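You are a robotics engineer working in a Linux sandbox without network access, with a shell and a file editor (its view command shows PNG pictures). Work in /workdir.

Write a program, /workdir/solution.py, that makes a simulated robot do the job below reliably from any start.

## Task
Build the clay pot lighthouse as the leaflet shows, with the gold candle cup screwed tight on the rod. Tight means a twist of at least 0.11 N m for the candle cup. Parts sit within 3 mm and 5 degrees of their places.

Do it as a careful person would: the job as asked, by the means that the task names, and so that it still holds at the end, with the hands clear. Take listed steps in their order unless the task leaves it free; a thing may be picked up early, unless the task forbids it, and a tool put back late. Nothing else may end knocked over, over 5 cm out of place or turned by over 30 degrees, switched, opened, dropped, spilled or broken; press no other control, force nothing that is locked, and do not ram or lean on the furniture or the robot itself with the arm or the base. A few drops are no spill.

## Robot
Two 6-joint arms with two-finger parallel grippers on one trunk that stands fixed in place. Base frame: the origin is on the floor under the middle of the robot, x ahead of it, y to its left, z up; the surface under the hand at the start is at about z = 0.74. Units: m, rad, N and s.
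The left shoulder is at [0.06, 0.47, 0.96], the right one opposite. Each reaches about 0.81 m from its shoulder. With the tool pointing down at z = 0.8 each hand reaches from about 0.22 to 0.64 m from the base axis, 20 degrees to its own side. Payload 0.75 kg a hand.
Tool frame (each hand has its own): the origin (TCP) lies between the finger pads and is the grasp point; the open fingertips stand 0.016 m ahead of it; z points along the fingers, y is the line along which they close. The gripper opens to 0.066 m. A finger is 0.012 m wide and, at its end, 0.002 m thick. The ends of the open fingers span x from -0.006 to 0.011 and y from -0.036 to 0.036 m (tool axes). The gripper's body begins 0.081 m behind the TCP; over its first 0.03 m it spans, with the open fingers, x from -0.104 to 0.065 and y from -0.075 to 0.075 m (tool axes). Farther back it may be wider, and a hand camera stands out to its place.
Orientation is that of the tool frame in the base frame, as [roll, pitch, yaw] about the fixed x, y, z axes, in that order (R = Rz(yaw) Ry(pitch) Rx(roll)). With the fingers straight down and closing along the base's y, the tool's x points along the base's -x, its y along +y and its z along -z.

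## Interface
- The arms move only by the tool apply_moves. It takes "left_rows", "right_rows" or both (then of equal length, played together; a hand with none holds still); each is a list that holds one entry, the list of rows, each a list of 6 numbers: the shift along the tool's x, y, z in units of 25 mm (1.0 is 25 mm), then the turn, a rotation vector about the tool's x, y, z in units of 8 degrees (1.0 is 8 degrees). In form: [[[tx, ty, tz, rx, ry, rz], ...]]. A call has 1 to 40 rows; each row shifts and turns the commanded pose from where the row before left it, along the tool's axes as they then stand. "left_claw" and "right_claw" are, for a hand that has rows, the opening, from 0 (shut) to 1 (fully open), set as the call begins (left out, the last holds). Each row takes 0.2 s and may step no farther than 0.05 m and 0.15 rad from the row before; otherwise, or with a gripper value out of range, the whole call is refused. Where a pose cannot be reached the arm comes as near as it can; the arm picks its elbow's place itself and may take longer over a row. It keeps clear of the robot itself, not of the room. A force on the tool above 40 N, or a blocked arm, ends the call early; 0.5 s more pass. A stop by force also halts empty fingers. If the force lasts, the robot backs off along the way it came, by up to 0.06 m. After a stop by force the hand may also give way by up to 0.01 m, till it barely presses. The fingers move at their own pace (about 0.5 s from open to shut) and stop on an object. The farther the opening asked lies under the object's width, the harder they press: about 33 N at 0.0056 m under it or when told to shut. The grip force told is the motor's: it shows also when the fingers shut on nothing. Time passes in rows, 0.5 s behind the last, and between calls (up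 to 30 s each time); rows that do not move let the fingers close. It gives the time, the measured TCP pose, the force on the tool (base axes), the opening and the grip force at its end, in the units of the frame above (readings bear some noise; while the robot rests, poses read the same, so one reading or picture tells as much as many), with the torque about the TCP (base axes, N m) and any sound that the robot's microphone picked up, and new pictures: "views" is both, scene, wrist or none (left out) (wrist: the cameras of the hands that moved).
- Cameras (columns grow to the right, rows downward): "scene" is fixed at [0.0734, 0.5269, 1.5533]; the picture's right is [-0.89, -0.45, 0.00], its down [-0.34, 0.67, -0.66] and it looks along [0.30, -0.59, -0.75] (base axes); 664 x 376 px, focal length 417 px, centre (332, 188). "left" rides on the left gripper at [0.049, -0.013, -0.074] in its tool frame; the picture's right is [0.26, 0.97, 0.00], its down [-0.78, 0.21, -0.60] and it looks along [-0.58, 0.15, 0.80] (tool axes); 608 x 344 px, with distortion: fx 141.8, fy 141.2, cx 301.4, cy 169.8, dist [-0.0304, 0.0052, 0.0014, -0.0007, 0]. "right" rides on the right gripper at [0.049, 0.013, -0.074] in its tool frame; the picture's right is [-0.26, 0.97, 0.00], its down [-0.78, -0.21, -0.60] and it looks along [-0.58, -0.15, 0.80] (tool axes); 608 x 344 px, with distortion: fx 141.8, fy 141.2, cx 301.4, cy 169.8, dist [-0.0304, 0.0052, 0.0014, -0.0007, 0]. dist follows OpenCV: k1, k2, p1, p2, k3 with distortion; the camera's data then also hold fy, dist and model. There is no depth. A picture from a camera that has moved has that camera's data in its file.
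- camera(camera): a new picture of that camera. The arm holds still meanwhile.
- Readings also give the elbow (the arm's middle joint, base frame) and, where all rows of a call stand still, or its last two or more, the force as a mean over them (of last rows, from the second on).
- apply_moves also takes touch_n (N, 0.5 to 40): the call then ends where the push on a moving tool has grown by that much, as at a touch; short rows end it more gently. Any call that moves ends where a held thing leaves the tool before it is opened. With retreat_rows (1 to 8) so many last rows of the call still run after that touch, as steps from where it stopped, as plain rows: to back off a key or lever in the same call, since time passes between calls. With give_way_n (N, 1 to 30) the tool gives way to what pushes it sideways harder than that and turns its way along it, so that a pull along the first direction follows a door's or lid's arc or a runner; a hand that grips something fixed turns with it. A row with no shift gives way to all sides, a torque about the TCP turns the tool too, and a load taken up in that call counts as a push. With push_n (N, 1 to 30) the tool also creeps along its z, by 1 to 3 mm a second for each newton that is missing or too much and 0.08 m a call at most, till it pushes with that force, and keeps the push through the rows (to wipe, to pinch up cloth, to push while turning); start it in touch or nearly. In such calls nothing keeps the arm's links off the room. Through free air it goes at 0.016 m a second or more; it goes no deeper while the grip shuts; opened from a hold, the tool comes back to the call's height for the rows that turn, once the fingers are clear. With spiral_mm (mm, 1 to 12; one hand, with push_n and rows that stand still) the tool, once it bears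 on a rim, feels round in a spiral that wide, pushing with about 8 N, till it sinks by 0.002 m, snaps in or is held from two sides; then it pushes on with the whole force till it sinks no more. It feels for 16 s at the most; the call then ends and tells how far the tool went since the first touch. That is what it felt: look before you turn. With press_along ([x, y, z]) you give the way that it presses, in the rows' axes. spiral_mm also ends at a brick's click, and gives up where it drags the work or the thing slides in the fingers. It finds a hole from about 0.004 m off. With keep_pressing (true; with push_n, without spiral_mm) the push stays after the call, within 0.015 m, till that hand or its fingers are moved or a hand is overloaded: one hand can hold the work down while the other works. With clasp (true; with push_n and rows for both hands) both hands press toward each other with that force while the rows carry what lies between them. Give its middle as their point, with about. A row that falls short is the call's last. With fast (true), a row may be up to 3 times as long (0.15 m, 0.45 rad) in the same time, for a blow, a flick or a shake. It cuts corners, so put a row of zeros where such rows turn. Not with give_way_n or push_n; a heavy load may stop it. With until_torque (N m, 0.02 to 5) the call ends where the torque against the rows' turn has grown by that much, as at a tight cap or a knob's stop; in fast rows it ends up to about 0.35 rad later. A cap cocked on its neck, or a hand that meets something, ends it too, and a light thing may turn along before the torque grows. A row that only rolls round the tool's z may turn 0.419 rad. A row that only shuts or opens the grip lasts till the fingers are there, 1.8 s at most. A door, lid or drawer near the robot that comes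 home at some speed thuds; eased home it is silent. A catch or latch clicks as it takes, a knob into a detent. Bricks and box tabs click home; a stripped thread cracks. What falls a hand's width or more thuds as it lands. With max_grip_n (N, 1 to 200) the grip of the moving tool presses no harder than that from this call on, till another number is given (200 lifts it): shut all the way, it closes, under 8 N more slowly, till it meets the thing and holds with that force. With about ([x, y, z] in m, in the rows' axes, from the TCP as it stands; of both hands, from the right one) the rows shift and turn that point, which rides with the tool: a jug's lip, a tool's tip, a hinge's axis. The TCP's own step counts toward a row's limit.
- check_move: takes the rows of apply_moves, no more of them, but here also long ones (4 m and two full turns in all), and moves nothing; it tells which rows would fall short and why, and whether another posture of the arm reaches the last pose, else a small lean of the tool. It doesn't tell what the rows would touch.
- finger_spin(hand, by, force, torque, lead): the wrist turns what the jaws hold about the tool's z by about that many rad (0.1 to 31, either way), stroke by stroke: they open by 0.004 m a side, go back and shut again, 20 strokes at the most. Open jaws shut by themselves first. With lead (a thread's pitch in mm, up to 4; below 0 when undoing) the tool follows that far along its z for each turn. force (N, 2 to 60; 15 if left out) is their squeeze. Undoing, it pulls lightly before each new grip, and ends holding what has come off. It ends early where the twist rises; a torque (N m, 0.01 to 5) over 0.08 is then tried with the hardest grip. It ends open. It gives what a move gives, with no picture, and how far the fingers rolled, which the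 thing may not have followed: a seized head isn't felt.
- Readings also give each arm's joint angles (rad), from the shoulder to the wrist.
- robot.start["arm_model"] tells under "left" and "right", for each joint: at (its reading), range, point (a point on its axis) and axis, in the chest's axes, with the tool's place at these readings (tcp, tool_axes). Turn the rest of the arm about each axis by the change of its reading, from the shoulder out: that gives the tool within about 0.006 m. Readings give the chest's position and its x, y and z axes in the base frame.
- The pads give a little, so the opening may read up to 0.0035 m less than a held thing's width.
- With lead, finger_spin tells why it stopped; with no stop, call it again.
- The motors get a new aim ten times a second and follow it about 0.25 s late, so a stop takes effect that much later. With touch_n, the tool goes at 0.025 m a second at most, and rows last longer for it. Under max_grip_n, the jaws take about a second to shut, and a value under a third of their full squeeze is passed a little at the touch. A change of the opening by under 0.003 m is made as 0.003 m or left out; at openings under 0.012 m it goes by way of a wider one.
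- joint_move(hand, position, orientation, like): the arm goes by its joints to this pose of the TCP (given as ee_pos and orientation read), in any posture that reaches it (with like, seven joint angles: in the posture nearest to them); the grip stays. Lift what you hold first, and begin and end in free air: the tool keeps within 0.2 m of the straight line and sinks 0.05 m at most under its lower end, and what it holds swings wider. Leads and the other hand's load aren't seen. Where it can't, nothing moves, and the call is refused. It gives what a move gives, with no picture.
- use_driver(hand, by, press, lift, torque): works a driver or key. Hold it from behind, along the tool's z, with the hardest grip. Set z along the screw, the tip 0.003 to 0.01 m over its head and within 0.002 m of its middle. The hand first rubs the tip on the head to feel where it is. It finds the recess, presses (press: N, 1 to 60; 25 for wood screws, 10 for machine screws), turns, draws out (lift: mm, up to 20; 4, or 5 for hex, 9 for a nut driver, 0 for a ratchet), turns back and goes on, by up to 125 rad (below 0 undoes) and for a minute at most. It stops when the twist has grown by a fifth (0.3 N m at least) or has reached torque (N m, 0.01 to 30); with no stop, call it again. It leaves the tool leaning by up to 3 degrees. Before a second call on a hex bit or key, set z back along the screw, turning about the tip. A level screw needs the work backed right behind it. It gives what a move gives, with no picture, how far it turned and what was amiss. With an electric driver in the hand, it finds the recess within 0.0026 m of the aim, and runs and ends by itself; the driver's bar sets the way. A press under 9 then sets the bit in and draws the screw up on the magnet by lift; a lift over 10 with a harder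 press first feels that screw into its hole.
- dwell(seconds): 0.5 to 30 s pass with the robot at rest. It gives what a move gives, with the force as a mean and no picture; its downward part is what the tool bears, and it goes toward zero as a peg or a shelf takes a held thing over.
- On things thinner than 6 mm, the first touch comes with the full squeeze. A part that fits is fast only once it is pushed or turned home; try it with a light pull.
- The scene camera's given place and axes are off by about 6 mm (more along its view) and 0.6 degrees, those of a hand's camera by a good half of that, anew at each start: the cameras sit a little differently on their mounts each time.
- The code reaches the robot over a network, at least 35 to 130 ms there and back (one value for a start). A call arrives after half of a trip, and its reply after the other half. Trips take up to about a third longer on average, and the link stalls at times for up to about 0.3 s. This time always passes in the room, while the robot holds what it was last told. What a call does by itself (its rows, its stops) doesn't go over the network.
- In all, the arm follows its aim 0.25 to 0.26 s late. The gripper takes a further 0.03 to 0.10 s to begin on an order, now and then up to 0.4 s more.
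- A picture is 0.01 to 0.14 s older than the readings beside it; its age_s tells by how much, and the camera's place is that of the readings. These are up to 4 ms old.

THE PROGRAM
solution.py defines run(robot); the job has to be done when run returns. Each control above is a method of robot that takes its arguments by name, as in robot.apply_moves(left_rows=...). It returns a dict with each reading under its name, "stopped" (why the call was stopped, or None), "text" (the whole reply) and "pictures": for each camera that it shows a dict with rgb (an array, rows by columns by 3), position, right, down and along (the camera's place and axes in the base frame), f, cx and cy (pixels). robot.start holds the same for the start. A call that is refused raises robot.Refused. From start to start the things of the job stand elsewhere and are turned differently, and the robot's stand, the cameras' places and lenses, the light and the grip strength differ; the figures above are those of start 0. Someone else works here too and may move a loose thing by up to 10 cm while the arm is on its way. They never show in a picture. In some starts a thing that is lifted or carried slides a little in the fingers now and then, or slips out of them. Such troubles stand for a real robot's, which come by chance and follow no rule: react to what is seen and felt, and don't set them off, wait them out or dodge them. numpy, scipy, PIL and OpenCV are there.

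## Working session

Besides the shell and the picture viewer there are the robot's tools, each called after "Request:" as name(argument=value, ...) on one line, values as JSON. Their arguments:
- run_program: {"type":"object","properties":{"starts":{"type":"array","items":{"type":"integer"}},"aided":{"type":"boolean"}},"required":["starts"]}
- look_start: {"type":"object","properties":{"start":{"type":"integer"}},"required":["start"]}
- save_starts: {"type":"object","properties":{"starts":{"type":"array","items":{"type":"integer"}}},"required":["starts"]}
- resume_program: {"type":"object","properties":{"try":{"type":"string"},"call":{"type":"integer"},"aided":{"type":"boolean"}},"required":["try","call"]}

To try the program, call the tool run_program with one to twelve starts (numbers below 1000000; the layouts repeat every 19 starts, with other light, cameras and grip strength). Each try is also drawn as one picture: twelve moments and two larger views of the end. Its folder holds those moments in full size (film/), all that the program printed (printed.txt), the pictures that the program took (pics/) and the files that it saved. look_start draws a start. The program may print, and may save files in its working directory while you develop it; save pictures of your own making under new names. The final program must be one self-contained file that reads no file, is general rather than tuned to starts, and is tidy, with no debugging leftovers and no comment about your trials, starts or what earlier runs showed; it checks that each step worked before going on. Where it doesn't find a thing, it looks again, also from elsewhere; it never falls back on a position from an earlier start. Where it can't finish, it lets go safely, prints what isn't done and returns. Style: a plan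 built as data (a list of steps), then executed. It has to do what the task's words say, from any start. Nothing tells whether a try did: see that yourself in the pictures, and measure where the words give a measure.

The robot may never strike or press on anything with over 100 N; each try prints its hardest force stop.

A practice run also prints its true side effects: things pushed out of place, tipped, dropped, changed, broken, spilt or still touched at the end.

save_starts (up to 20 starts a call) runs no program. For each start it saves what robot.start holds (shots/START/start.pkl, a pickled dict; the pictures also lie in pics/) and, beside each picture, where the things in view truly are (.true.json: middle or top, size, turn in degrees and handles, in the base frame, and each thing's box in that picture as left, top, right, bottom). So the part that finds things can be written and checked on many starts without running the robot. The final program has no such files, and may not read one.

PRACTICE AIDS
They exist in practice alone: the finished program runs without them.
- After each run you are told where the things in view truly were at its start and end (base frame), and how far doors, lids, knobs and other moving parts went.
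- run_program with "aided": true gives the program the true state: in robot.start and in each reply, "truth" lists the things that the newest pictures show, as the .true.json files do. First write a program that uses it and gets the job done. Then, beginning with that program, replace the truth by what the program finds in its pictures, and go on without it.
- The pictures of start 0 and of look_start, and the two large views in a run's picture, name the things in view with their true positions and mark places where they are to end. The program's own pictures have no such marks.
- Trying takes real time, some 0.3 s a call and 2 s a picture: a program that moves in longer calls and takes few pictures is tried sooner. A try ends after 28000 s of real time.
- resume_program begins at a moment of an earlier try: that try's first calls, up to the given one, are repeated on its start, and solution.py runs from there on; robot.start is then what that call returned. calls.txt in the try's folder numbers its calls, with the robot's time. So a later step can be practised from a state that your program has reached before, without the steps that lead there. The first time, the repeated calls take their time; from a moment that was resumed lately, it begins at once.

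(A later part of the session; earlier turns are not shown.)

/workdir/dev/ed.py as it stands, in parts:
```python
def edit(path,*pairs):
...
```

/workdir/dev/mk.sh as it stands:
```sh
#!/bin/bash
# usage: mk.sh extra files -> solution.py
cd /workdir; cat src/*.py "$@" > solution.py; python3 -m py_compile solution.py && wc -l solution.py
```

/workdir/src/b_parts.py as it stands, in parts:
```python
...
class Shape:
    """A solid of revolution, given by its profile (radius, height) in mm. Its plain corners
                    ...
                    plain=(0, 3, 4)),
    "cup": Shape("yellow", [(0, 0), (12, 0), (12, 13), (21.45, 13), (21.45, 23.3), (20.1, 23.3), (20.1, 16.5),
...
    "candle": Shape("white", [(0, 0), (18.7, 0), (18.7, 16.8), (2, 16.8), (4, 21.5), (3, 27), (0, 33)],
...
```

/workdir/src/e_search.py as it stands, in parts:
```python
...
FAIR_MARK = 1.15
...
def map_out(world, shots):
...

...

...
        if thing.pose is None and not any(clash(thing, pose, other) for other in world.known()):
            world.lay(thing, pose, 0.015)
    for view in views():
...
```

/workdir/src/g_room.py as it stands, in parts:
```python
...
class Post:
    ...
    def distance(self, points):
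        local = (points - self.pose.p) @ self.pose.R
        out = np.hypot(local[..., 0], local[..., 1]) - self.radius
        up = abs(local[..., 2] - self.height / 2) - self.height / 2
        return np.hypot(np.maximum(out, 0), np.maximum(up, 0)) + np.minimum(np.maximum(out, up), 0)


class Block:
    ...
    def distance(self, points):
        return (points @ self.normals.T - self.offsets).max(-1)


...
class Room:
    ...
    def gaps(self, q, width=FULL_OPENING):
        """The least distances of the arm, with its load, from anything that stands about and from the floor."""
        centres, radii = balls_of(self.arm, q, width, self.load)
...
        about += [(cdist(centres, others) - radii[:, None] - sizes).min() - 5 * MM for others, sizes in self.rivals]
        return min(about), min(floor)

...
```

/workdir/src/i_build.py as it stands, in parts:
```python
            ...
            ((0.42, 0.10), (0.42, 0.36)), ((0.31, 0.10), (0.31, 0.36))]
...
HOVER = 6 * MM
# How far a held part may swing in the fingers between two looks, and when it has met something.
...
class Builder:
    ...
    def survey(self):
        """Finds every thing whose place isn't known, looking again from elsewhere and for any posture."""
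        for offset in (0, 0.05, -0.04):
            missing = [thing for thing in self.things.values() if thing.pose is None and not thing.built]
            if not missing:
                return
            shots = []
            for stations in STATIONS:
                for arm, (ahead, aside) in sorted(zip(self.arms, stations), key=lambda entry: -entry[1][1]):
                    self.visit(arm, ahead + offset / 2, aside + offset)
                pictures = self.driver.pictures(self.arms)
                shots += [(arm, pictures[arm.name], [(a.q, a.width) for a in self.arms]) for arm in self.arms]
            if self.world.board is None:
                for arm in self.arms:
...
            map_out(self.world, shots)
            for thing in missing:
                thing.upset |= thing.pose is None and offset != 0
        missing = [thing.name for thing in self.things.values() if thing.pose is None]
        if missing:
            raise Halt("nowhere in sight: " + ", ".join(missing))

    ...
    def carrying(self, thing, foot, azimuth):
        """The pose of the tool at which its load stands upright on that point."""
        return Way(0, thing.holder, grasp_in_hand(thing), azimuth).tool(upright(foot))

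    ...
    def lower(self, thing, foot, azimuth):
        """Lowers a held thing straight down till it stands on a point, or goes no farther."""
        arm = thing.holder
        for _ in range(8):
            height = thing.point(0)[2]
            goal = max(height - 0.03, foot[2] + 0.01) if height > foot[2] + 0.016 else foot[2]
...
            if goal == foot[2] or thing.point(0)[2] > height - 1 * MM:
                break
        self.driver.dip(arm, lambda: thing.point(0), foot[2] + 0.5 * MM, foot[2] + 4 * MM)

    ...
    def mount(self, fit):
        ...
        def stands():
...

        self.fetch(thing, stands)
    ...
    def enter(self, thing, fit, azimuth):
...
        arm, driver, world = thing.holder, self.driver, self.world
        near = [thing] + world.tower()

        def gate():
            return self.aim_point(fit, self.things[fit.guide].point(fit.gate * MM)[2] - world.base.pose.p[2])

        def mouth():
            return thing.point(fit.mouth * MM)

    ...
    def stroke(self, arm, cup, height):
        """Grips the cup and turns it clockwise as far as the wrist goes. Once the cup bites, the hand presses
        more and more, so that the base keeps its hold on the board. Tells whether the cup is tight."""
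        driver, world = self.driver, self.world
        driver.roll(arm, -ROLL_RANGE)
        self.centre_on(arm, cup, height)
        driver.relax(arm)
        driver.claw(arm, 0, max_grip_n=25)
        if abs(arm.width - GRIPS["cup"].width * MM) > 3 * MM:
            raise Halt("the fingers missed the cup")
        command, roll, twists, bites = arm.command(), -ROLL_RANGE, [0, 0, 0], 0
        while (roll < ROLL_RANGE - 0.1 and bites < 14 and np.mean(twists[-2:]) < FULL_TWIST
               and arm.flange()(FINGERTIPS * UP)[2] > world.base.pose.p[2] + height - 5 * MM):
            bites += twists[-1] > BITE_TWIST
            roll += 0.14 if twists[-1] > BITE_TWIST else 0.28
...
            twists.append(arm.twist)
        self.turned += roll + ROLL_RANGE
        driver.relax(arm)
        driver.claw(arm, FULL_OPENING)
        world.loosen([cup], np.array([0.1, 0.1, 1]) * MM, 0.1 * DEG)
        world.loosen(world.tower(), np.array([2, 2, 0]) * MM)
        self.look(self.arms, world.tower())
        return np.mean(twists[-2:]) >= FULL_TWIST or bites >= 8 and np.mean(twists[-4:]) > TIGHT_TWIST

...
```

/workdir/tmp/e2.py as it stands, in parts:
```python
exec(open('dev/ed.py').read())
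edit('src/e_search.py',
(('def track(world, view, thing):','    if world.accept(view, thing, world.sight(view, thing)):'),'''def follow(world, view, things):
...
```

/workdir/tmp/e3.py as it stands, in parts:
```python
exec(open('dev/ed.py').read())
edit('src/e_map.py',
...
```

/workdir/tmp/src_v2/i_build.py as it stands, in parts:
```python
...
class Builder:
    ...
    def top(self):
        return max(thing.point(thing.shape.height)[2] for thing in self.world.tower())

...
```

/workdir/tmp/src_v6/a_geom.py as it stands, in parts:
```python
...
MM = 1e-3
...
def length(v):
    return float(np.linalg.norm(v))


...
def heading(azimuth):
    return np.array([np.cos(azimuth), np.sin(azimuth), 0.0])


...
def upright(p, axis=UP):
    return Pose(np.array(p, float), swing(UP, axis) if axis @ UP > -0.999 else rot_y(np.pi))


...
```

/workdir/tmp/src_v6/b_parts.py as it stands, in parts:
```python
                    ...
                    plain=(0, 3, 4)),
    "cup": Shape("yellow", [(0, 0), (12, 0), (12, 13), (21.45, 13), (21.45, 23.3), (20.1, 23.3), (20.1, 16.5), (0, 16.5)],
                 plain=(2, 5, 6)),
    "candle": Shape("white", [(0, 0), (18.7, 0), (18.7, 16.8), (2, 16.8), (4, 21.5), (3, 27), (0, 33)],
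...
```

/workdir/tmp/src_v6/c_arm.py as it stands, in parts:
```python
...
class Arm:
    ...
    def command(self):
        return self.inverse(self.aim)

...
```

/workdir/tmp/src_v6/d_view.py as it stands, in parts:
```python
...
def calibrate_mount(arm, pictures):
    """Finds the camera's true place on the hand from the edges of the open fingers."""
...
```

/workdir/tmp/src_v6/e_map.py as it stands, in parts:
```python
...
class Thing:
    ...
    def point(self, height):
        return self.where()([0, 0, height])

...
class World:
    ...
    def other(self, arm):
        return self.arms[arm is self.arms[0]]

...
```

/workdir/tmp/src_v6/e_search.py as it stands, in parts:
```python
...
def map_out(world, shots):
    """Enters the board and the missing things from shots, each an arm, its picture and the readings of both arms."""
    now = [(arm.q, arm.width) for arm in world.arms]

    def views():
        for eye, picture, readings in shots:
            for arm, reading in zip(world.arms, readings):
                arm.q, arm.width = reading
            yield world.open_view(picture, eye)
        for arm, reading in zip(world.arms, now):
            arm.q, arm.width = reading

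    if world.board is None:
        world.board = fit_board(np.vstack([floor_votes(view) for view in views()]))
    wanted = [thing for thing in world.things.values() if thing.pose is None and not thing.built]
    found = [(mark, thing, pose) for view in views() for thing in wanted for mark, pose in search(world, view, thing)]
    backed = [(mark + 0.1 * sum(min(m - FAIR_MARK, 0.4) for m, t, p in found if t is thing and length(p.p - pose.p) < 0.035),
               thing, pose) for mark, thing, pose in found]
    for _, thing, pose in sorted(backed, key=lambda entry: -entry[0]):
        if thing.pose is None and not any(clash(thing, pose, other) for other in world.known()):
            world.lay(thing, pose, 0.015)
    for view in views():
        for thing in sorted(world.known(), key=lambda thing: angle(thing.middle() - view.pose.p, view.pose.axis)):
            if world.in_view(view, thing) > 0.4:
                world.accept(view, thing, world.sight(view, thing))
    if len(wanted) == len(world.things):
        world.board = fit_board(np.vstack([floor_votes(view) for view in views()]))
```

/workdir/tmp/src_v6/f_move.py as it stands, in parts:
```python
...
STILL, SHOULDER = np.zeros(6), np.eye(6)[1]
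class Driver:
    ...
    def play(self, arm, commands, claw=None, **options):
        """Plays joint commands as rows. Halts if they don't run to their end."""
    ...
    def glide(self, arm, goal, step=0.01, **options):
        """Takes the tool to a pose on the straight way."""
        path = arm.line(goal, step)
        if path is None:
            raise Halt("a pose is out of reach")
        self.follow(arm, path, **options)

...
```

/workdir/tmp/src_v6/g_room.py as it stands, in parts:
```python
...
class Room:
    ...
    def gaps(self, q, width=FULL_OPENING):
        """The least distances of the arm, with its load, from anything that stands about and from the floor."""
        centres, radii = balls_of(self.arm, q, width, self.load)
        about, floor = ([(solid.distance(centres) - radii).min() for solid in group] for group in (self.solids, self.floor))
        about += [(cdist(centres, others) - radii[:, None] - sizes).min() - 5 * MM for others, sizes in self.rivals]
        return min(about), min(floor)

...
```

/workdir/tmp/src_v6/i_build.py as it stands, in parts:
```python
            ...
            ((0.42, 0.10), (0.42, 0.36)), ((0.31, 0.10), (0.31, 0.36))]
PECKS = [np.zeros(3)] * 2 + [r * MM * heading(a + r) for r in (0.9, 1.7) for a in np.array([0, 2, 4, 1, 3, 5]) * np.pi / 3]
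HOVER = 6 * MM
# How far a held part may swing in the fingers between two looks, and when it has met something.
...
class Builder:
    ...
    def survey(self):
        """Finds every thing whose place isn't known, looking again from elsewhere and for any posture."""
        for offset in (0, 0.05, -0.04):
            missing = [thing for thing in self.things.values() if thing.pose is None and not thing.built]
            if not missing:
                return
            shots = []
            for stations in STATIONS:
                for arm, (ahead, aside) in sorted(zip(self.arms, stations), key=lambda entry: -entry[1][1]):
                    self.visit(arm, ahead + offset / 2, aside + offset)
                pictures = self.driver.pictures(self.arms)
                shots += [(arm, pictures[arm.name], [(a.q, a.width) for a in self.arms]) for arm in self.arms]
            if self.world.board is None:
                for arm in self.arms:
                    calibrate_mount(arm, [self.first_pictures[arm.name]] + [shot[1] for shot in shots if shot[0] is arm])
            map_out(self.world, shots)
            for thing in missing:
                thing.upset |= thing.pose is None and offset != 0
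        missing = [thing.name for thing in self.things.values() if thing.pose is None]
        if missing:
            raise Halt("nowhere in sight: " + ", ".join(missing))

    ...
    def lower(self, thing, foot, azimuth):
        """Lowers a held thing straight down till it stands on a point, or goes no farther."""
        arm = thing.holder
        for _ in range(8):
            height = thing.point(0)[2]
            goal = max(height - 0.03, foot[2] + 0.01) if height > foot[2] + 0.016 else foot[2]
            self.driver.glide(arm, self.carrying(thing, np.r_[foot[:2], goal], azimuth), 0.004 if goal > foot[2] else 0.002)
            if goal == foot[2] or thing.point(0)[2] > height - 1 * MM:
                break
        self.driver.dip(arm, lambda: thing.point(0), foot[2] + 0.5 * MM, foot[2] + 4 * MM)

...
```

```bash
cd /workdir; sed -n 301,520p src/i_build.py; cat src/j_run.py
```

```text
            raise Halt("the tower has moved")

    def mount(self, fit):
        world, thing, guide = self.world, self.things[fit.part], self.things[fit.guide]
        if thing.built or self.has_fallen_home(fit):
            return

        def stands():
            return [upright(world.base.point(fit.seat * MM)), upright(np.r_[world.base.pose.p[:2], world.top() + 0.028])]

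        self.fetch(thing, stands)
        arm, watcher = thing.holder, world.other(thing.holder)
        azimuth = self.placing(thing, stands())
        postures = [arm.solve(self.carrying(thing, stand.p, azimuth)) for stand in stands()]
        self.travel(arm, postures[1])
        self.watch(watcher, guide.point((fit.gate - fit.mouth / 2) * MM), postures, fit.overlook)
        self.check_hold(thing, [watcher])
        self.enter(thing, fit, azimuth)
        if fit.loose:
            self.centre(thing, fit)
        else:
            with contextlib.suppress(Halt):
                self.lower(thing, self.aim_point(fit, fit.seat * MM), azimuth)
        self.release(thing)
        self.withdraw(arm)
        if not self.is_seated(fit, watcher):
            raise Halt(f"the {thing.name} does not sit at its place")

    def aim_point(self, fit, height):
        """The point at a height on which a part is aimed: on its guide's axis, or near it toward the rod's."""
        on_rod, on_guide = self.world.base.point(height), self.things[fit.guide].point(fit.gate * MM)
        return np.r_[on_guide[:2] + (on_rod - on_guide)[:2] * (0.7 if fit.loose else 0), on_rod[2]]

    def enter(self, thing, fit, azimuth):
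        """Gets the mouth of a held part past its gate: aims by both cameras, dips, and aims anew where it is blocked."""
        arm, driver, world = thing.holder, self.driver, self.world
        near = [thing] + world.tower()

        def gate():
            return self.aim_point(fit, self.things[fit.guide].point(fit.gate * MM)[2] - world.base.pose.p[2])

        def mouth():
            return thing.point(fit.mouth * MM)

        def fall():
            way = arm.point_jacobian(mouth())[:, 1]
            return way / -way[2]

        depth = min(5 * MM, 0.55 * (gate()[2] - world.base.point((fit.seat + fit.mouth) * MM)[2]))
        for hover in (0.02, 0.008):
            if mouth()[2] > gate()[2] + hover + 3 * MM:
                driver.glide(arm, self.carrying(thing, gate() + (hover - fit.mouth * MM) * UP, azimuth), 0.005)
                if hover > 0.01:
                    self.check_hold(thing, [world.other(arm)], near)
        for peck in PECKS:
            driver.relax(arm)
            for looks in range(3):
                self.check_hold(thing, [world.other(arm)], near)
                height = mouth()[2] - gate()[2]
                goal = gate() + peck - fall() * (height if 3 * MM < height < 10 * MM else HOVER)
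                if angle(thing.where().axis, UP) > 3.5 * DEG:
                    driver.glide(arm, self.carrying(thing, goal - fit.mouth * MM * UP, azimuth), 0.003)
                elif length(goal - mouth()) < 0.5 * fit.play * MM + looks * 0.15 * MM:
                    break
                driver.trim(arm, mouth(), goal, 0.5 * fit.play * MM, 2.5 * MM)
            driver.dip(arm, mouth, gate()[2] - depth, gate()[2] + 2.5 * MM)
            if mouth()[2] < gate()[2] - depth / 3:
                self.check_hold(thing, [world.other(arm)], near)
                if mouth()[2] < gate()[2] - depth + 1 * MM:
                    return
            driver.trim(arm, mouth(), mouth() - fall() * (gate()[2] + HOVER - mouth()[2]), 2 * MM, 2 * MM)
            world.loosen(world.tower(), np.array([1, 1, 0]) * MM)
            world.unsettle(thing, KNOCK)
        raise Halt(f"the {thing.name} does not go onto the {fit.guide}")

    def centre(self, thing, fit):
        """Brings a held part onto the rod's axis, just over its seat."""
        arm = thing.holder
        for tries in range(6):
            goal = self.world.base.point((fit.seat + 1.5) * MM)
            error = goal - thing.point(0)
            if length(error[:2]) < (0.8 + 0.15 * tries) * MM and error[2] > -2.5 * MM:
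                return
            self.driver.trim(arm, thing.point(0), goal, 0.6 * MM, 1.3 * MM)
            self.check_hold(thing, [self.world.other(arm)], [thing] + self.world.tower())

    def is_seated(self, fit, watcher):
        """Looks from the side whether a part sits level at its place, and counts it to the tower if so."""
        world, thing = self.world, self.things[fit.part]
        world.loosen(world.tower(), np.array([1.5, 1.5, 0]) * MM)
        for part in world.tower()[1:]:
            world.loosen([part], np.array([0.3, 0.3, 0.1]) * MM, 0.2 * DEG)
        world.put(thing, upright(world.base.point(fit.seat * MM)), spread(np.array([2.5, 2.5, 1]) * MM, 0.7 * DEG))
        thing.seat = fit.seat * MM
        self.look([world.other(watcher)], world.tower())
        thing.upset = thing not in self.look([watcher], world.tower())
        off = thing.middle() - world.base.point(fit.seat * MM + thing.shape.height / 2)
        if thing.upset or length(off[:2]) > (2.2 if fit.loose else 5) * MM or not -3 * MM < off[2] < 2.2 * MM:
            thing.seat = None
            return False
        world.tie(thing, fit.seat * MM, fit.play * MM)
        return True

    def has_fallen_home(self, fit):
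        """Looks from both sides whether a part that was lost over the tower sits at its place."""
        world, thing = self.world, self.things[fit.part]
        pose = thing.pose
        if thing.holder or not thing.upset or not world.on_tower(thing, pose):
            return False
        for watcher in self.arms:
            self.park(world.other(watcher))
            self.watch(watcher, world.base.point(fit.seat * MM), None)
            if self.is_seated(fit, watcher):
                return True
        thing.upset = True
        world.lay(thing, pose, 0.01)
        return False

    def centre_on(self, arm, cup, height):
        """Brings the axis about which the open hand rolls onto that of the cup, its fingertips to a height."""
        for _ in range(5):
            if not self.look(self.arms, self.world.tower()):
                self.lose(self.world.base, "is not in sight", upset=False)
            goal, flange = np.r_[cup.pose.p[:2], self.world.base.pose.p[2] + height], arm.flange()
            tip = flange(FINGERTIPS * UP)
            if angle(flange.axis, -UP) > 1.5 * DEG:
                upend = Pose(goal, swing(flange.axis, -UP)) @ Pose(-tip, np.eye(3))
                self.driver.glide(arm, upend @ arm.true_pose(), 0.003)
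                tip = arm.flange()(FINGERTIPS * UP)
            elif length((goal - tip)[:2]) < 1.2 * MM and abs((goal - tip)[2]) < 2.5 * MM:
                return
            self.driver.trim(arm, tip, goal, 0.7 * MM, 1.5 * MM)

    def stroke(self, arm, cup, height):
        """Grips the cup and turns it clockwise as far as the wrist goes. Once the cup bites, the hand presses
        more and more, so that the base keeps its hold on the board. Tells whether the cup is tight."""
        driver, world = self.driver, self.world
        driver.roll(arm, -ROLL_RANGE)
        self.centre_on(arm, cup, height)
        driver.relax(arm)
        driver.claw(arm, 0, max_grip_n=25)
        if abs(arm.width - GRIPS["cup"].width * MM) > 3 * MM:
            raise Halt("the fingers missed the cup")
        command, roll, twists, bites = arm.command(), -ROLL_RANGE, [0, 0, 0], 0
        while (roll < ROLL_RANGE - 0.1 and bites < 14 and np.mean(twists[-2:]) < FULL_TWIST
               and arm.flange()(FINGERTIPS * UP)[2] > world.base.pose.p[2] + height - 5 * MM):
            bites += twists[-1] > BITE_TWIST
            roll += 0.14 if twists[-1] > BITE_TWIST else 0.28
            driver.play(arm, [np.r_[command[:5] + np.eye(5)[1] * (0.015 + 0.003 * bites), arm.sign * roll]])
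            twists.append(arm.twist)
        self.turned += roll + ROLL_RANGE
        driver.relax(arm)
        driver.claw(arm, FULL_OPENING)
        world.loosen([cup], np.array([0.1, 0.1, 1]) * MM, 0.1 * DEG)
        world.loosen(world.tower(), np.array([2, 2, 0]) * MM)
        self.look(self.arms, world.tower())
        return np.mean(twists[-2:]) >= FULL_TWIST or bites >= 8 and np.mean(twists[-4:]) > TIGHT_TWIST

    def screw(self, fit):
        if self.tight:
            return
        world, cup = self.world, self.things[fit.part]
        arm = min(self.arms, key=lambda arm: distances(cup.pose.p, arm.shoulder))
        way = Way(0, arm, grasp_of(cup, 0), arm.bearing(cup.pose.p))
        self.park(world.other(arm))
        self.travel(arm, way.tool(upright(cup.pose.p + 0.035 * UP)), claw=FULL_OPENING)
        q = arm.solve(way.tool(upright(world.base.point(fit.seat * MM))))
        self.watch(world.other(arm), cup.pose.p, [np.r_[q[:5], roll] for roll in np.linspace(-3, 3, 13)])
        self.look([arm], world.tower())
        self.close_in(arm, way.tool(upright(cup.pose.p)), 2 * MM, 2 * MM)
        for _ in range(14):
            if self.stroke(arm, cup, (fit.seat + 16.5) * MM) and (
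                    self.turned > 5 * 2 * np.pi or cup.pose.p[2] < world.base.point((fit.seat + 2.5) * MM)[2]):
                break
        else:
            raise Halt("the cup does not get tight")
        world.tie(cup, fit.seat * MM, fit.play * MM)
        self.withdraw(arm)
        self.tight = True

    def finish(self):
        for arm in self.arms:
            self.park(arm)

    def recover(self, halt):
        """Gets both hands into free air after a step has halted, and looks for what is missing nearby."""
        world = self.world
        for arm in self.arms:
            if arm.adrift:
                self.driver.anchor(arm)
            for thing in world.held(arm):
                pose = thing.where()
                if has_slipped(thing) or "left the tool" in str(halt):
                    world.forget(thing)
                    thing.upset, arm.burden = True, 0.0
                    if world.on_tower(thing, pose):
                        world.lay(thing, pose, 0.01)
                elif world.on_tower(thing, pose):
                    self.lift_off(thing)
            if not world.held(arm):
                self.driver.relax(arm)
                self.driver.claw(arm, FULL_OPENING)
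                if world.base.pose is None or Room(world, arm).gap(arm.q) < 0.03:
                    self.withdraw(arm)
        missing = [thing for thing in self.things.values() if thing.pose is None and thing.upset]
        if missing and world.board is not None:
            self.look(self.arms)
            for thing in missing:
                if not any(refind(world, view, thing, FAIR_MARK + 0.25) for view in self.views.values()):
                    world.forget(thing)

    def give_up(self):
        """Sets down what the hands hold and draws them back, as far as that can be done."""
        for arm in self.arms:
                for thing in self.world.held(arm):
                    self.put_aside(thing)
                self.park(arm)


# ---------------------------------------------------------------- the plan

ROD_TOP = 161.5
PLAN = [
    ("find the parts", Builder.survey),
    ("set up the base", Builder.site),
    ("put on the red pot", Builder.mount, Fit("red", "base", ROD_TOP, 52.5, 20, 0.9)),
    ("put on the white pot", Builder.mount, Fit("white", "base", ROD_TOP, 44.5, 68, 0.9)),
    ("put on the blue pot", Builder.mount, Fit("blue", "base", ROD_TOP, 36.5, 108, 0.9)),
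    ("put on the saucer", Builder.mount, Fit("saucer", "base", ROD_TOP, 0, 148, 0.7)),
    ("start the cup on the rod", Builder.mount, Fit("cup", "base", ROD_TOP, 0, 158, 0.6)),
    ("screw the cup tight", Builder.screw, Fit("cup", "base", ROD_TOP, 0, 152, 0.3)),
    ("put the candle in the cup", Builder.mount, Fit("candle", "cup", 23.3, 0, 168.5, 0.9, overlook=18)),
    ("put the tube over the candle", Builder.mount, Fit("tube", "cup", 23.3, 0, 152, 1.2)),
    ("put the roof on the tube", Builder.mount, Fit("roof", "tube", 61.2, 0, 205.7, 1.5, loose=True)),
    ("draw the hands back", Builder.finish),
]
ATTEMPTS = 6


def run(robot):
    """Works through the plan. After a halt it begins anew; a step that is done already passes at once."""
    builder, halts, halt = Builder(robot), Counter(), None
    pending = PLAN
    while max(halts.values(), default=0) < ATTEMPTS:
        try:
            if halt:
                builder.recover(halt)
            for number, (_, action, *arguments) in enumerate(PLAN):
                pending = PLAN[number:]
                action(builder, *arguments)
            print("The lighthouse is built.")
            return
        except Exception as trouble:
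            halt = trouble
            halts[pending[0][0]] += 1
            print(f"Could not {pending[0][0]}: {halt}")
        builder.recover(halt)
    builder.give_up()
    print("Not done:", "; ".join(step[0] for step in pending))
```

```bash
cd /workdir; cp -r src tmp/src_v6; cat dev/ed.py; cat > tmp/e5.py <<'EOF'
exec(open('dev/ed.py').read())
edit('src/b_parts.py',
 ('''    "cup": Shape("yellow", [(0, 0), (12, 0), (12, 13), (21.45, 13), (21.45, 23.3), (20.1, 23.3), (20.1, 16.5), (0, 16.5)],
                 plain=(2, 5, 6)),''',
  '''    "cup": Shape("yellow", [(0, 0), (12, 0), (12, 13), (21.45, 13), (21.45, 23.3), (20.1, 23.3), (20.1, 16.5),
                            (0, 16.5)], plain=(2, 5, 6)),'''))
edit('src/e_search.py',
 ('''    backed = [(mark + 0.1 * sum(min(m - FAIR_MARK, 0.4) for m, t, p in found if t is thing and length(p.p - pose.p) < 0.035),
               thing, pose) for mark, thing, pose in found]
    for _, thing, pose in sorted(backed, key=lambda entry: -entry[0]):
''',
  '''
    def backed(entry):
        mark, thing, pose = entry
        alike = [m for m, t, p in found if t is thing and length(p.p - pose.p) < 0.035]
        return mark + 0.1 * sum(min(m - FAIR_MARK, 0.4) for m in alike)

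    for _, thing, pose in sorted(found, key=backed, reverse=True):
'''))
edit('src/g_room.py',
 ('''        about, floor = ([(solid.distance(centres) - radii).min() for solid in group] for group in (self.solids, self.floor))
''',
  '''        about = [(solid.distance(centres) - radii).min() for solid in self.solids]
        floor = [(solid.distance(centres) - radii).min() for solid in self.floor]
'''))
edit('src/i_build.py',
 ('''PECKS = [np.zeros(3)] * 2 + [r * MM * heading(a + r) for r in (0.9, 1.7) for a in np.array([0, 2, 4, 1, 3, 5]) * np.pi / 3]
''',
  '''# Offsets by which a part that is blocked at its gate is aimed, one after the other.
PECKS = [np.zeros(3)] * 2 + [r * MM * heading(k * np.pi / 3 + r) for r in (0.9, 1.7) for k in (0, 2, 4, 1, 3, 5)]
'''),
 ('''                    calibrate_mount(arm, [self.first_pictures[arm.name]] + [shot[1] for shot in shots if shot[0] is arm])
''',
  '''                    own = [picture for eye, picture, _ in shots if eye is arm]
                    calibrate_mount(arm, [self.first_pictures[arm.name], *own])
'''),
 ('''            self.driver.glide(arm, self.carrying(thing, np.r_[foot[:2], goal], azimuth), 0.004 if goal > foot[2] else 0.002)
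''',
  '''            step = 0.004 if goal > foot[2] else 0.002
            self.driver.glide(arm, self.carrying(thing, np.r_[foot[:2], goal], azimuth), step)
'''),
 ('''            return [upright(world.base.point(fit.seat * MM)), upright(np.r_[world.base.pose.p[:2], world.top() + 0.028])]
''',
  '''            above = np.r_[world.base.pose.p[:2], world.top() + 0.028]
            return [upright(world.base.point(fit.seat * MM)), upright(above)]
'''),
 ('''        """Gets the mouth of a held part past its gate: aims by both cameras, dips, and aims anew where it is blocked."""
''',
  '''        """Gets the mouth of a held part past its gate: aims by both cameras, dips, and aims anew if blocked."""
'''),
 ('''            driver.play(arm, [np.r_[command[:5] + np.eye(5)[1] * (0.015 + 0.003 * bites), arm.sign * roll]])
''',
  '''            driver.play(arm, [np.r_[command[:5], arm.sign * roll] + SHOULDER * (0.015 + 0.003 * bites)])
'''))
EOF
python3 tmp/e5.py; awk 'length>120{print FILENAME": "FNR": "length}' src/*.py; dev/mk.sh dev/x_common.py tmp/opt.py dev/x_dev.py; cat dev/x_common.py dev/x_dev.py
```

```text
def edit(path,*pairs):
    s=open(path).read()
    for a,b in pairs:
        if isinstance(a,tuple):
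            i=s.index(a[0]);j=s.index(a[1],i) if a[1] else len(s);s=s[:i]+b+s[j:]
        else:
            assert s.count(a)==1,(path,a,s.count(a));s=s.replace(a,b)
    open(path,'w').write(s)
2285 solution.py


# ======== development helpers
import pickle, time
np.set_printoptions(precision=3,suppress=True,linewidth=220)
SHORT={'lighthouse base':'base','large red pot':'red','medium white pot':'white','small blue pot':'blue','gallery saucer':'saucer','battery candle':'candle','lantern tube':'tube','lighthouse roof':'roof','candle cup':'cup','lighthouse project board':'board','lighthouse leaflet':'leaf'}
class Spy:
    def __init__(s,robot):
        s.r=robot;s.start=robot.start;s.Refused=robot.Refused;s.log=[('start',{},robot.start)];s.T={};s.note(robot.start);s.f=open('stream.pkl','wb')
    def note(s,r):
        for t in r.get('truth',[]) or []:
            if t['name'] in SHORT: s.T[SHORT[t['name']]]=t
    def __getattr__(s,k):
        def f(**kw):
            r=getattr(s.r,k)(**kw);pickle.dump((k,kw,dict(r)),s.f);s.log.append((k,None,{'clock':r['clock']}));s.note(r)
            x={a:b for a,b in r.items() if not any(w in a for w in('_ee_pos','orientation','contact_force','moment','width','grasp_force','joint','elbow','chest','truth','pictures','text','clock','mean force','taken','stops so far','allow a turn')) and b}
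            if x: print('   #',len(s.log)-1,k,x)
            return r
        return f
    def save(s):
        import os
        s.f.close();f=open('stream.pkl','rb');pickle.dump(s.log[:1]+[pickle.load(f) for _ in s.log[1:]],open('log.pkl','wb'));os.remove('stream.pkl')
def overlay(world,view,k=3,names=None):
    im=cv2.resize(view.raw[:,:,::-1].astype('u1'),None,fx=k,fy=k,interpolation=cv2.INTER_CUBIC)
    cs,_=cv2.findContours(cv2.resize(view.mask,None,fx=k,fy=k,interpolation=cv2.INTER_NEAREST),cv2.RETR_LIST,cv2.CHAIN_APPROX_SIMPLE);cv2.drawContours(im,cs,-1,(255,255,0),1)
    for t in world.known():
        if names and t.name not in names: continue
        if angle(t.middle()-view.pose.p,view.pose.axis)>75*DEG: continue
        P,T,S=visible_outline(view,t.shape,world.seen_pose(view,t),world.blockers(view,t))
        for p,s in zip((view.project(P)+.5)*k-.5,S): cv2.circle(im,(int(round(p[0])),int(round(p[1]))),1 if k>2 else 0,(255,0,255) if s else (0,255,0),-1)
    return im


# ======== development wrapper
import base64, zlib, traceback, sys, builtins
_LOG=[]
def print(*a,**k):
    t=' '.join(map(str,a));_LOG.append(t)
    if t.startswith(('!!','Not done','The light','Trace')): builtins.print(t)
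_Builder=Builder
def short(v): return '['+' '.join('%.1f'%x for x in v)+']'
class DevBuilder(_Builder):
    rec=[]
    def n(s): return len(s.driver.robot.log)-1
    def look(s,arms,things=None):
        global track
        notes=[];real=track
        def spy(w,v,t,sh):
            sg=[];acc=w.accept
            def a2(v,t,g):
                ok=acc(v,t,g);sg.append(('+' if ok else '-')+('%.2f'%g.support if g else ''));return ok
            w.accept=a2
            try: r=real(w,v,t,sh)
            finally: del w.accept
            if sg: notes.append(f'{v.arm.name[0]}:{t.name[:3]}'+''.join(sg))
            return r
        track=spy
        try: seen=_Builder.look(s,arms,things)
        finally: track=real
        W=s.world;T=s.driver.robot.T
        print(f'   look {s.n()} {sys._getframe(1).f_code.co_name}',' '.join(notes))
        for t in W.known():
            if t.holder and t.name in T:
                d=(t.middle()-W.base.middle())*1e3 if W.base.pose else np.zeros(3);tr=(np.array(T[t.name]['centre'])-T['base']['centre'])*1e3
                print(f'      {t.name} vs base est {short(d)} true {short(tr)} tilt {angle(t.where().axis,UP)/DEG:.1f}/{T[t.name]["tilt"]} inhand {short(t.pose.p*1e3)} {short(t.pose.axis*57.3)} w {t.holder.width}')
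        for name,v in s.views.items():
            s.rec.append((s.n(),name,'',(v.pose.p,v.pose.R),{t.name:(W.seen_pose(v,t).p,t.where().R) for t in W.known()},np.packbits(v.mask)))
        return seen
    def pick(s,t,way):
        print(f'  pick {t.name} {way.arm.name} lean {angle(way.grasp.axis,-UP)/DEG:.0f} turn {(way.azimuth-way.arm.bearing(t.pose.p))/DEG:.0f} score {way.score:.2f} @{s.n()}');return _Builder.pick(s,t,way)
    def set_down(s,t,spot):
        print(f'  set_down {t.name} {spot} @{s.n()}');return _Builder.set_down(s,t,spot)
    def __init__(s,robot):
        _Builder.__init__(s,robot);D=s.driver;dip,trim=D.dip,D.trim
        def dip2(arm,point,h,f):
            p0=point();r=dip(arm,point,h,f);print(f'   dip {r} moved {short((point()-p0)*1e3)} left {(point()[2]-h)*1e3:.1f} @{s.n()}');return r
        play=D.play
        def play2(arm,cs,**k):
            play(arm,cs,**k)
            if sys._getframe(1).f_code.co_name=='stroke':
                if arm.twist>.09 and D.robot.T: D.pictures([s.world.other(arm)]);s.line(arm,'t')
                s.tw.append('%.0f'%(arm.twist*100))
        def trim2(arm,point,goal,*a):
            n=s.n();loc=arm.true_pose().inverse()(point);trim(arm,point,goal,*a)
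            if s.n()>n: print(f'    trim {s.n()-n}x {short((goal-point)*1e3)} -> {short((goal-arm.true_pose()(loc))*1e3)}')
        D.dip,D.play,D.trim=dip2,play2,trim2
    def line(s,arm,tag):
        T=s.driver.robot.T;W=s.world;cup=s.things['cup']
        print('    turn',tag,'@%d'%s.n(),'q6 %.2f'%(arm.q[5]*arm.sign),'M %.2f'%arm.twist,'w',arm.width,'tip',short((arm.flange()([0,0,.016])-W.base.pose.p)*1e3),'tilt %.1f'%(angle(arm.flange().axis,-UP)/DEG),'est %.1f'%((cup.pose.p-W.base.pose.p)[2]*1e3),
          *(('| rel',(T['cup']['yaw']-T['base']['yaw'])%360,T['cup']['foot_top_z'][0],'base',T['base']['yaw'],T['base']['centre'][:2],T['base']['tilt']) if T else ()))
    def stroke(s,arm,*a):
        s.tw=[];r=_Builder.stroke(s,arm,*a);print('    twists',' '.join(s.tw));s.line(arm,'end');return r
    def is_seated(s,fit,w):
        t,b=s.things[fit.part],s.world.base;tie=s.world.tie;o=[]
        def note(): o.append(short((t.middle()-b.point(fit.seat*MM+t.shape.height/2))*1e3)+' tilt %.1f'%(angle(t.pose.axis,b.pose.axis)/DEG))
        s.world.tie=lambda *a:(note(),tie(*a));r=_Builder.is_seated(s,fit,w);del s.world.tie;note();T=s.driver.robot.T
        print(f'  seated {r} {t.name} {o[0]} upset {t.upset}',*((short((np.array(T[t.name]['centre'])-T['base']['centre'])*1e3),T[t.name]['tilt']) if t.name in T else ()));return r
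    def release(s,t):
        print(f'   release {t.name} foot {(t.point(0)[2]-BOARD_TOP)*1e3:.1f} true',s.driver.robot.T.get(t.name,{}).get('foot_top_z'),f'@{s.n()}');return _Builder.release(s,t)
    def report(s):
        T=s.driver.robot.T
        print('  truth',' '.join(f"{n}{short((np.array(T[n]['centre'])-T['base']['centre'])[:2]*1e3)}z{(T[n]['foot_top_z'][0]-.749)*1e3:.0f}t{T[n]['tilt']}" for n,t in s.things.items() if n in T and t.built),'| err',' '.join(f"{n[:3]}{length(t.middle()-T[n]['centre'])*1e3:.0f}" if t.pose else n+':none' for n,t in s.things.items() if n in T))
    def dump(s):
        W=s.world;P=lambda p:None if p is None else (p.p,p.R)
        return dict(cov=W.cov,board=P(W.board),arms=[(a.flaws,P(a.mount),P(a.aim),a.slack,a.shoulder) for a in s.arms],things={n:(P(t.pose),t.holder and t.holder.name,t.seat,t.upset) for n,t in s.things.items()},T=s.driver.robot.T,tight=s.tight)
def restore(robot,st):
    start=dict(robot.start);pic=dict(position=[0,0,0],right=[1,0,0],down=[0,1,0],along=[0,0,1])
    start['pictures']={'left':pic,'right':pic};start['arm_model']={n:{'point':[0,a[4]-np.array(start['chest position'])]} for n,a in zip(('left','right'),st['arms'])}
    robot.start=start;b=DevBuilder(robot);W=b.world;P=lambda p:None if p is None else Pose(*p);W.cov=st['cov'];W.board=P(st['board']);robot.T.update(st['T'])
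    for a,(f,m,aim,l,_) in zip(b.arms,st['arms']): a.flaws,a.mount,a.aim,a.slack=f,P(m),P(aim),float(np.sum(l))
    for n,(p,h,bu,u) in st['things'].items():
        t=W.things[n];t.pose,t.seat,t.upset=P(p),bu,u;t.holder=next((a for a in b.arms if a.name==h),None)
    b.tight=st['tight'];return b
_run=run
def run(robot):
    spy=Spy(robot);first=0;states={}
    key='%.1f'%robot.start['clock']
    if key in globals().get('STATES',{}):
        first,st,exp=pickle.loads(zlib.decompress(base64.b64decode(STATES[key])));b=restore(spy,st)
    else: b=DevBuilder(spy);exp=None
    try:
        pickle.dump(b.dump(),open('first.pkl','wb'))
        if exp: return globals()[exp](b)
        global Builder
        Builder=lambda robot:b
        for number,(title,action,*arguments) in enumerate(list(PLAN)):
            def step(b,*a,number=number,title=title,name=action.__name__):
                if number>globals().get('LAST',99): return
                n=b.n();st=pickle.dumps(b.dump());k=len(_LOG);print(f'== {number} {title} @{n} t={spy.log[-1][2]["clock"]}')
                try: getattr(b,name)(*a)
                except Halt as e: print(f'!! {title}: {e} @{b.n()}');states.setdefault(number,(n,st));raise
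                except Exception: print(traceback.format_exc());raise
                if b.n()==n: del _LOG[k:]
                else: states.setdefault(number,(n,st));b.report()
            PLAN[number]=(title,step,*arguments)
        _run(spy)
    except Exception: print(traceback.format_exc())
    finally:
        open('dev.txt','w').write('\n'.join(_LOG)+'\n');spy.save();pickle.dump(b.rec,open('views.pkl','wb'));pickle.dump(states,open('states.pkl','wb'))
```

```bash
cd /workdir; OMP_NUM_THREADS=1 timeout 500 python3 dev/mock.py 2 2>&1 | tail -8; dev/mk.sh; df -h . | tail -1; du -sh runs
```

```text
   look 344 is_seated 
   look 345 is_seated 
  seated True roof [0.0 0.0 0.0] tilt 0.0 upset False [-11.0 -342.0 -69.0] 0
  truth red[79.0 244.0]z0t0 white[-67.0 -141.0]z0t0 blue[-117.0 -19.0]z0t0 saucer[45.0 -155.0]z0t0 cup[-23.0 293.0]z-9t0 candle[107.0 -349.0]z-9t0 tube[-34.0 158.0]z0t0 roof[-11.0 -342.0]z-9t0 | err bas29 red286 whi145 blu153 sau202 cup360 can385 tub242 roo381
== 11 draw the hands back @345 t=0.0
  truth red[79.0 244.0]z0t0 white[-67.0 -141.0]z0t0 blue[-117.0 -19.0]z0t0 saucer[45.0 -155.0]z0t0 cup[-23.0 293.0]z-9t0 candle[107.0 -349.0]z-9t0 tube[-34.0 158.0]z0t0 roof[-11.0 -342.0]z-9t0 | err bas29 red286 whi145 blu153 sau202 cup360 can385 tub242 roo381
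The lighthouse is built.

2145 solution.py
/dev/vda        252G   16G   67G  19% /
8.3G	runs
```

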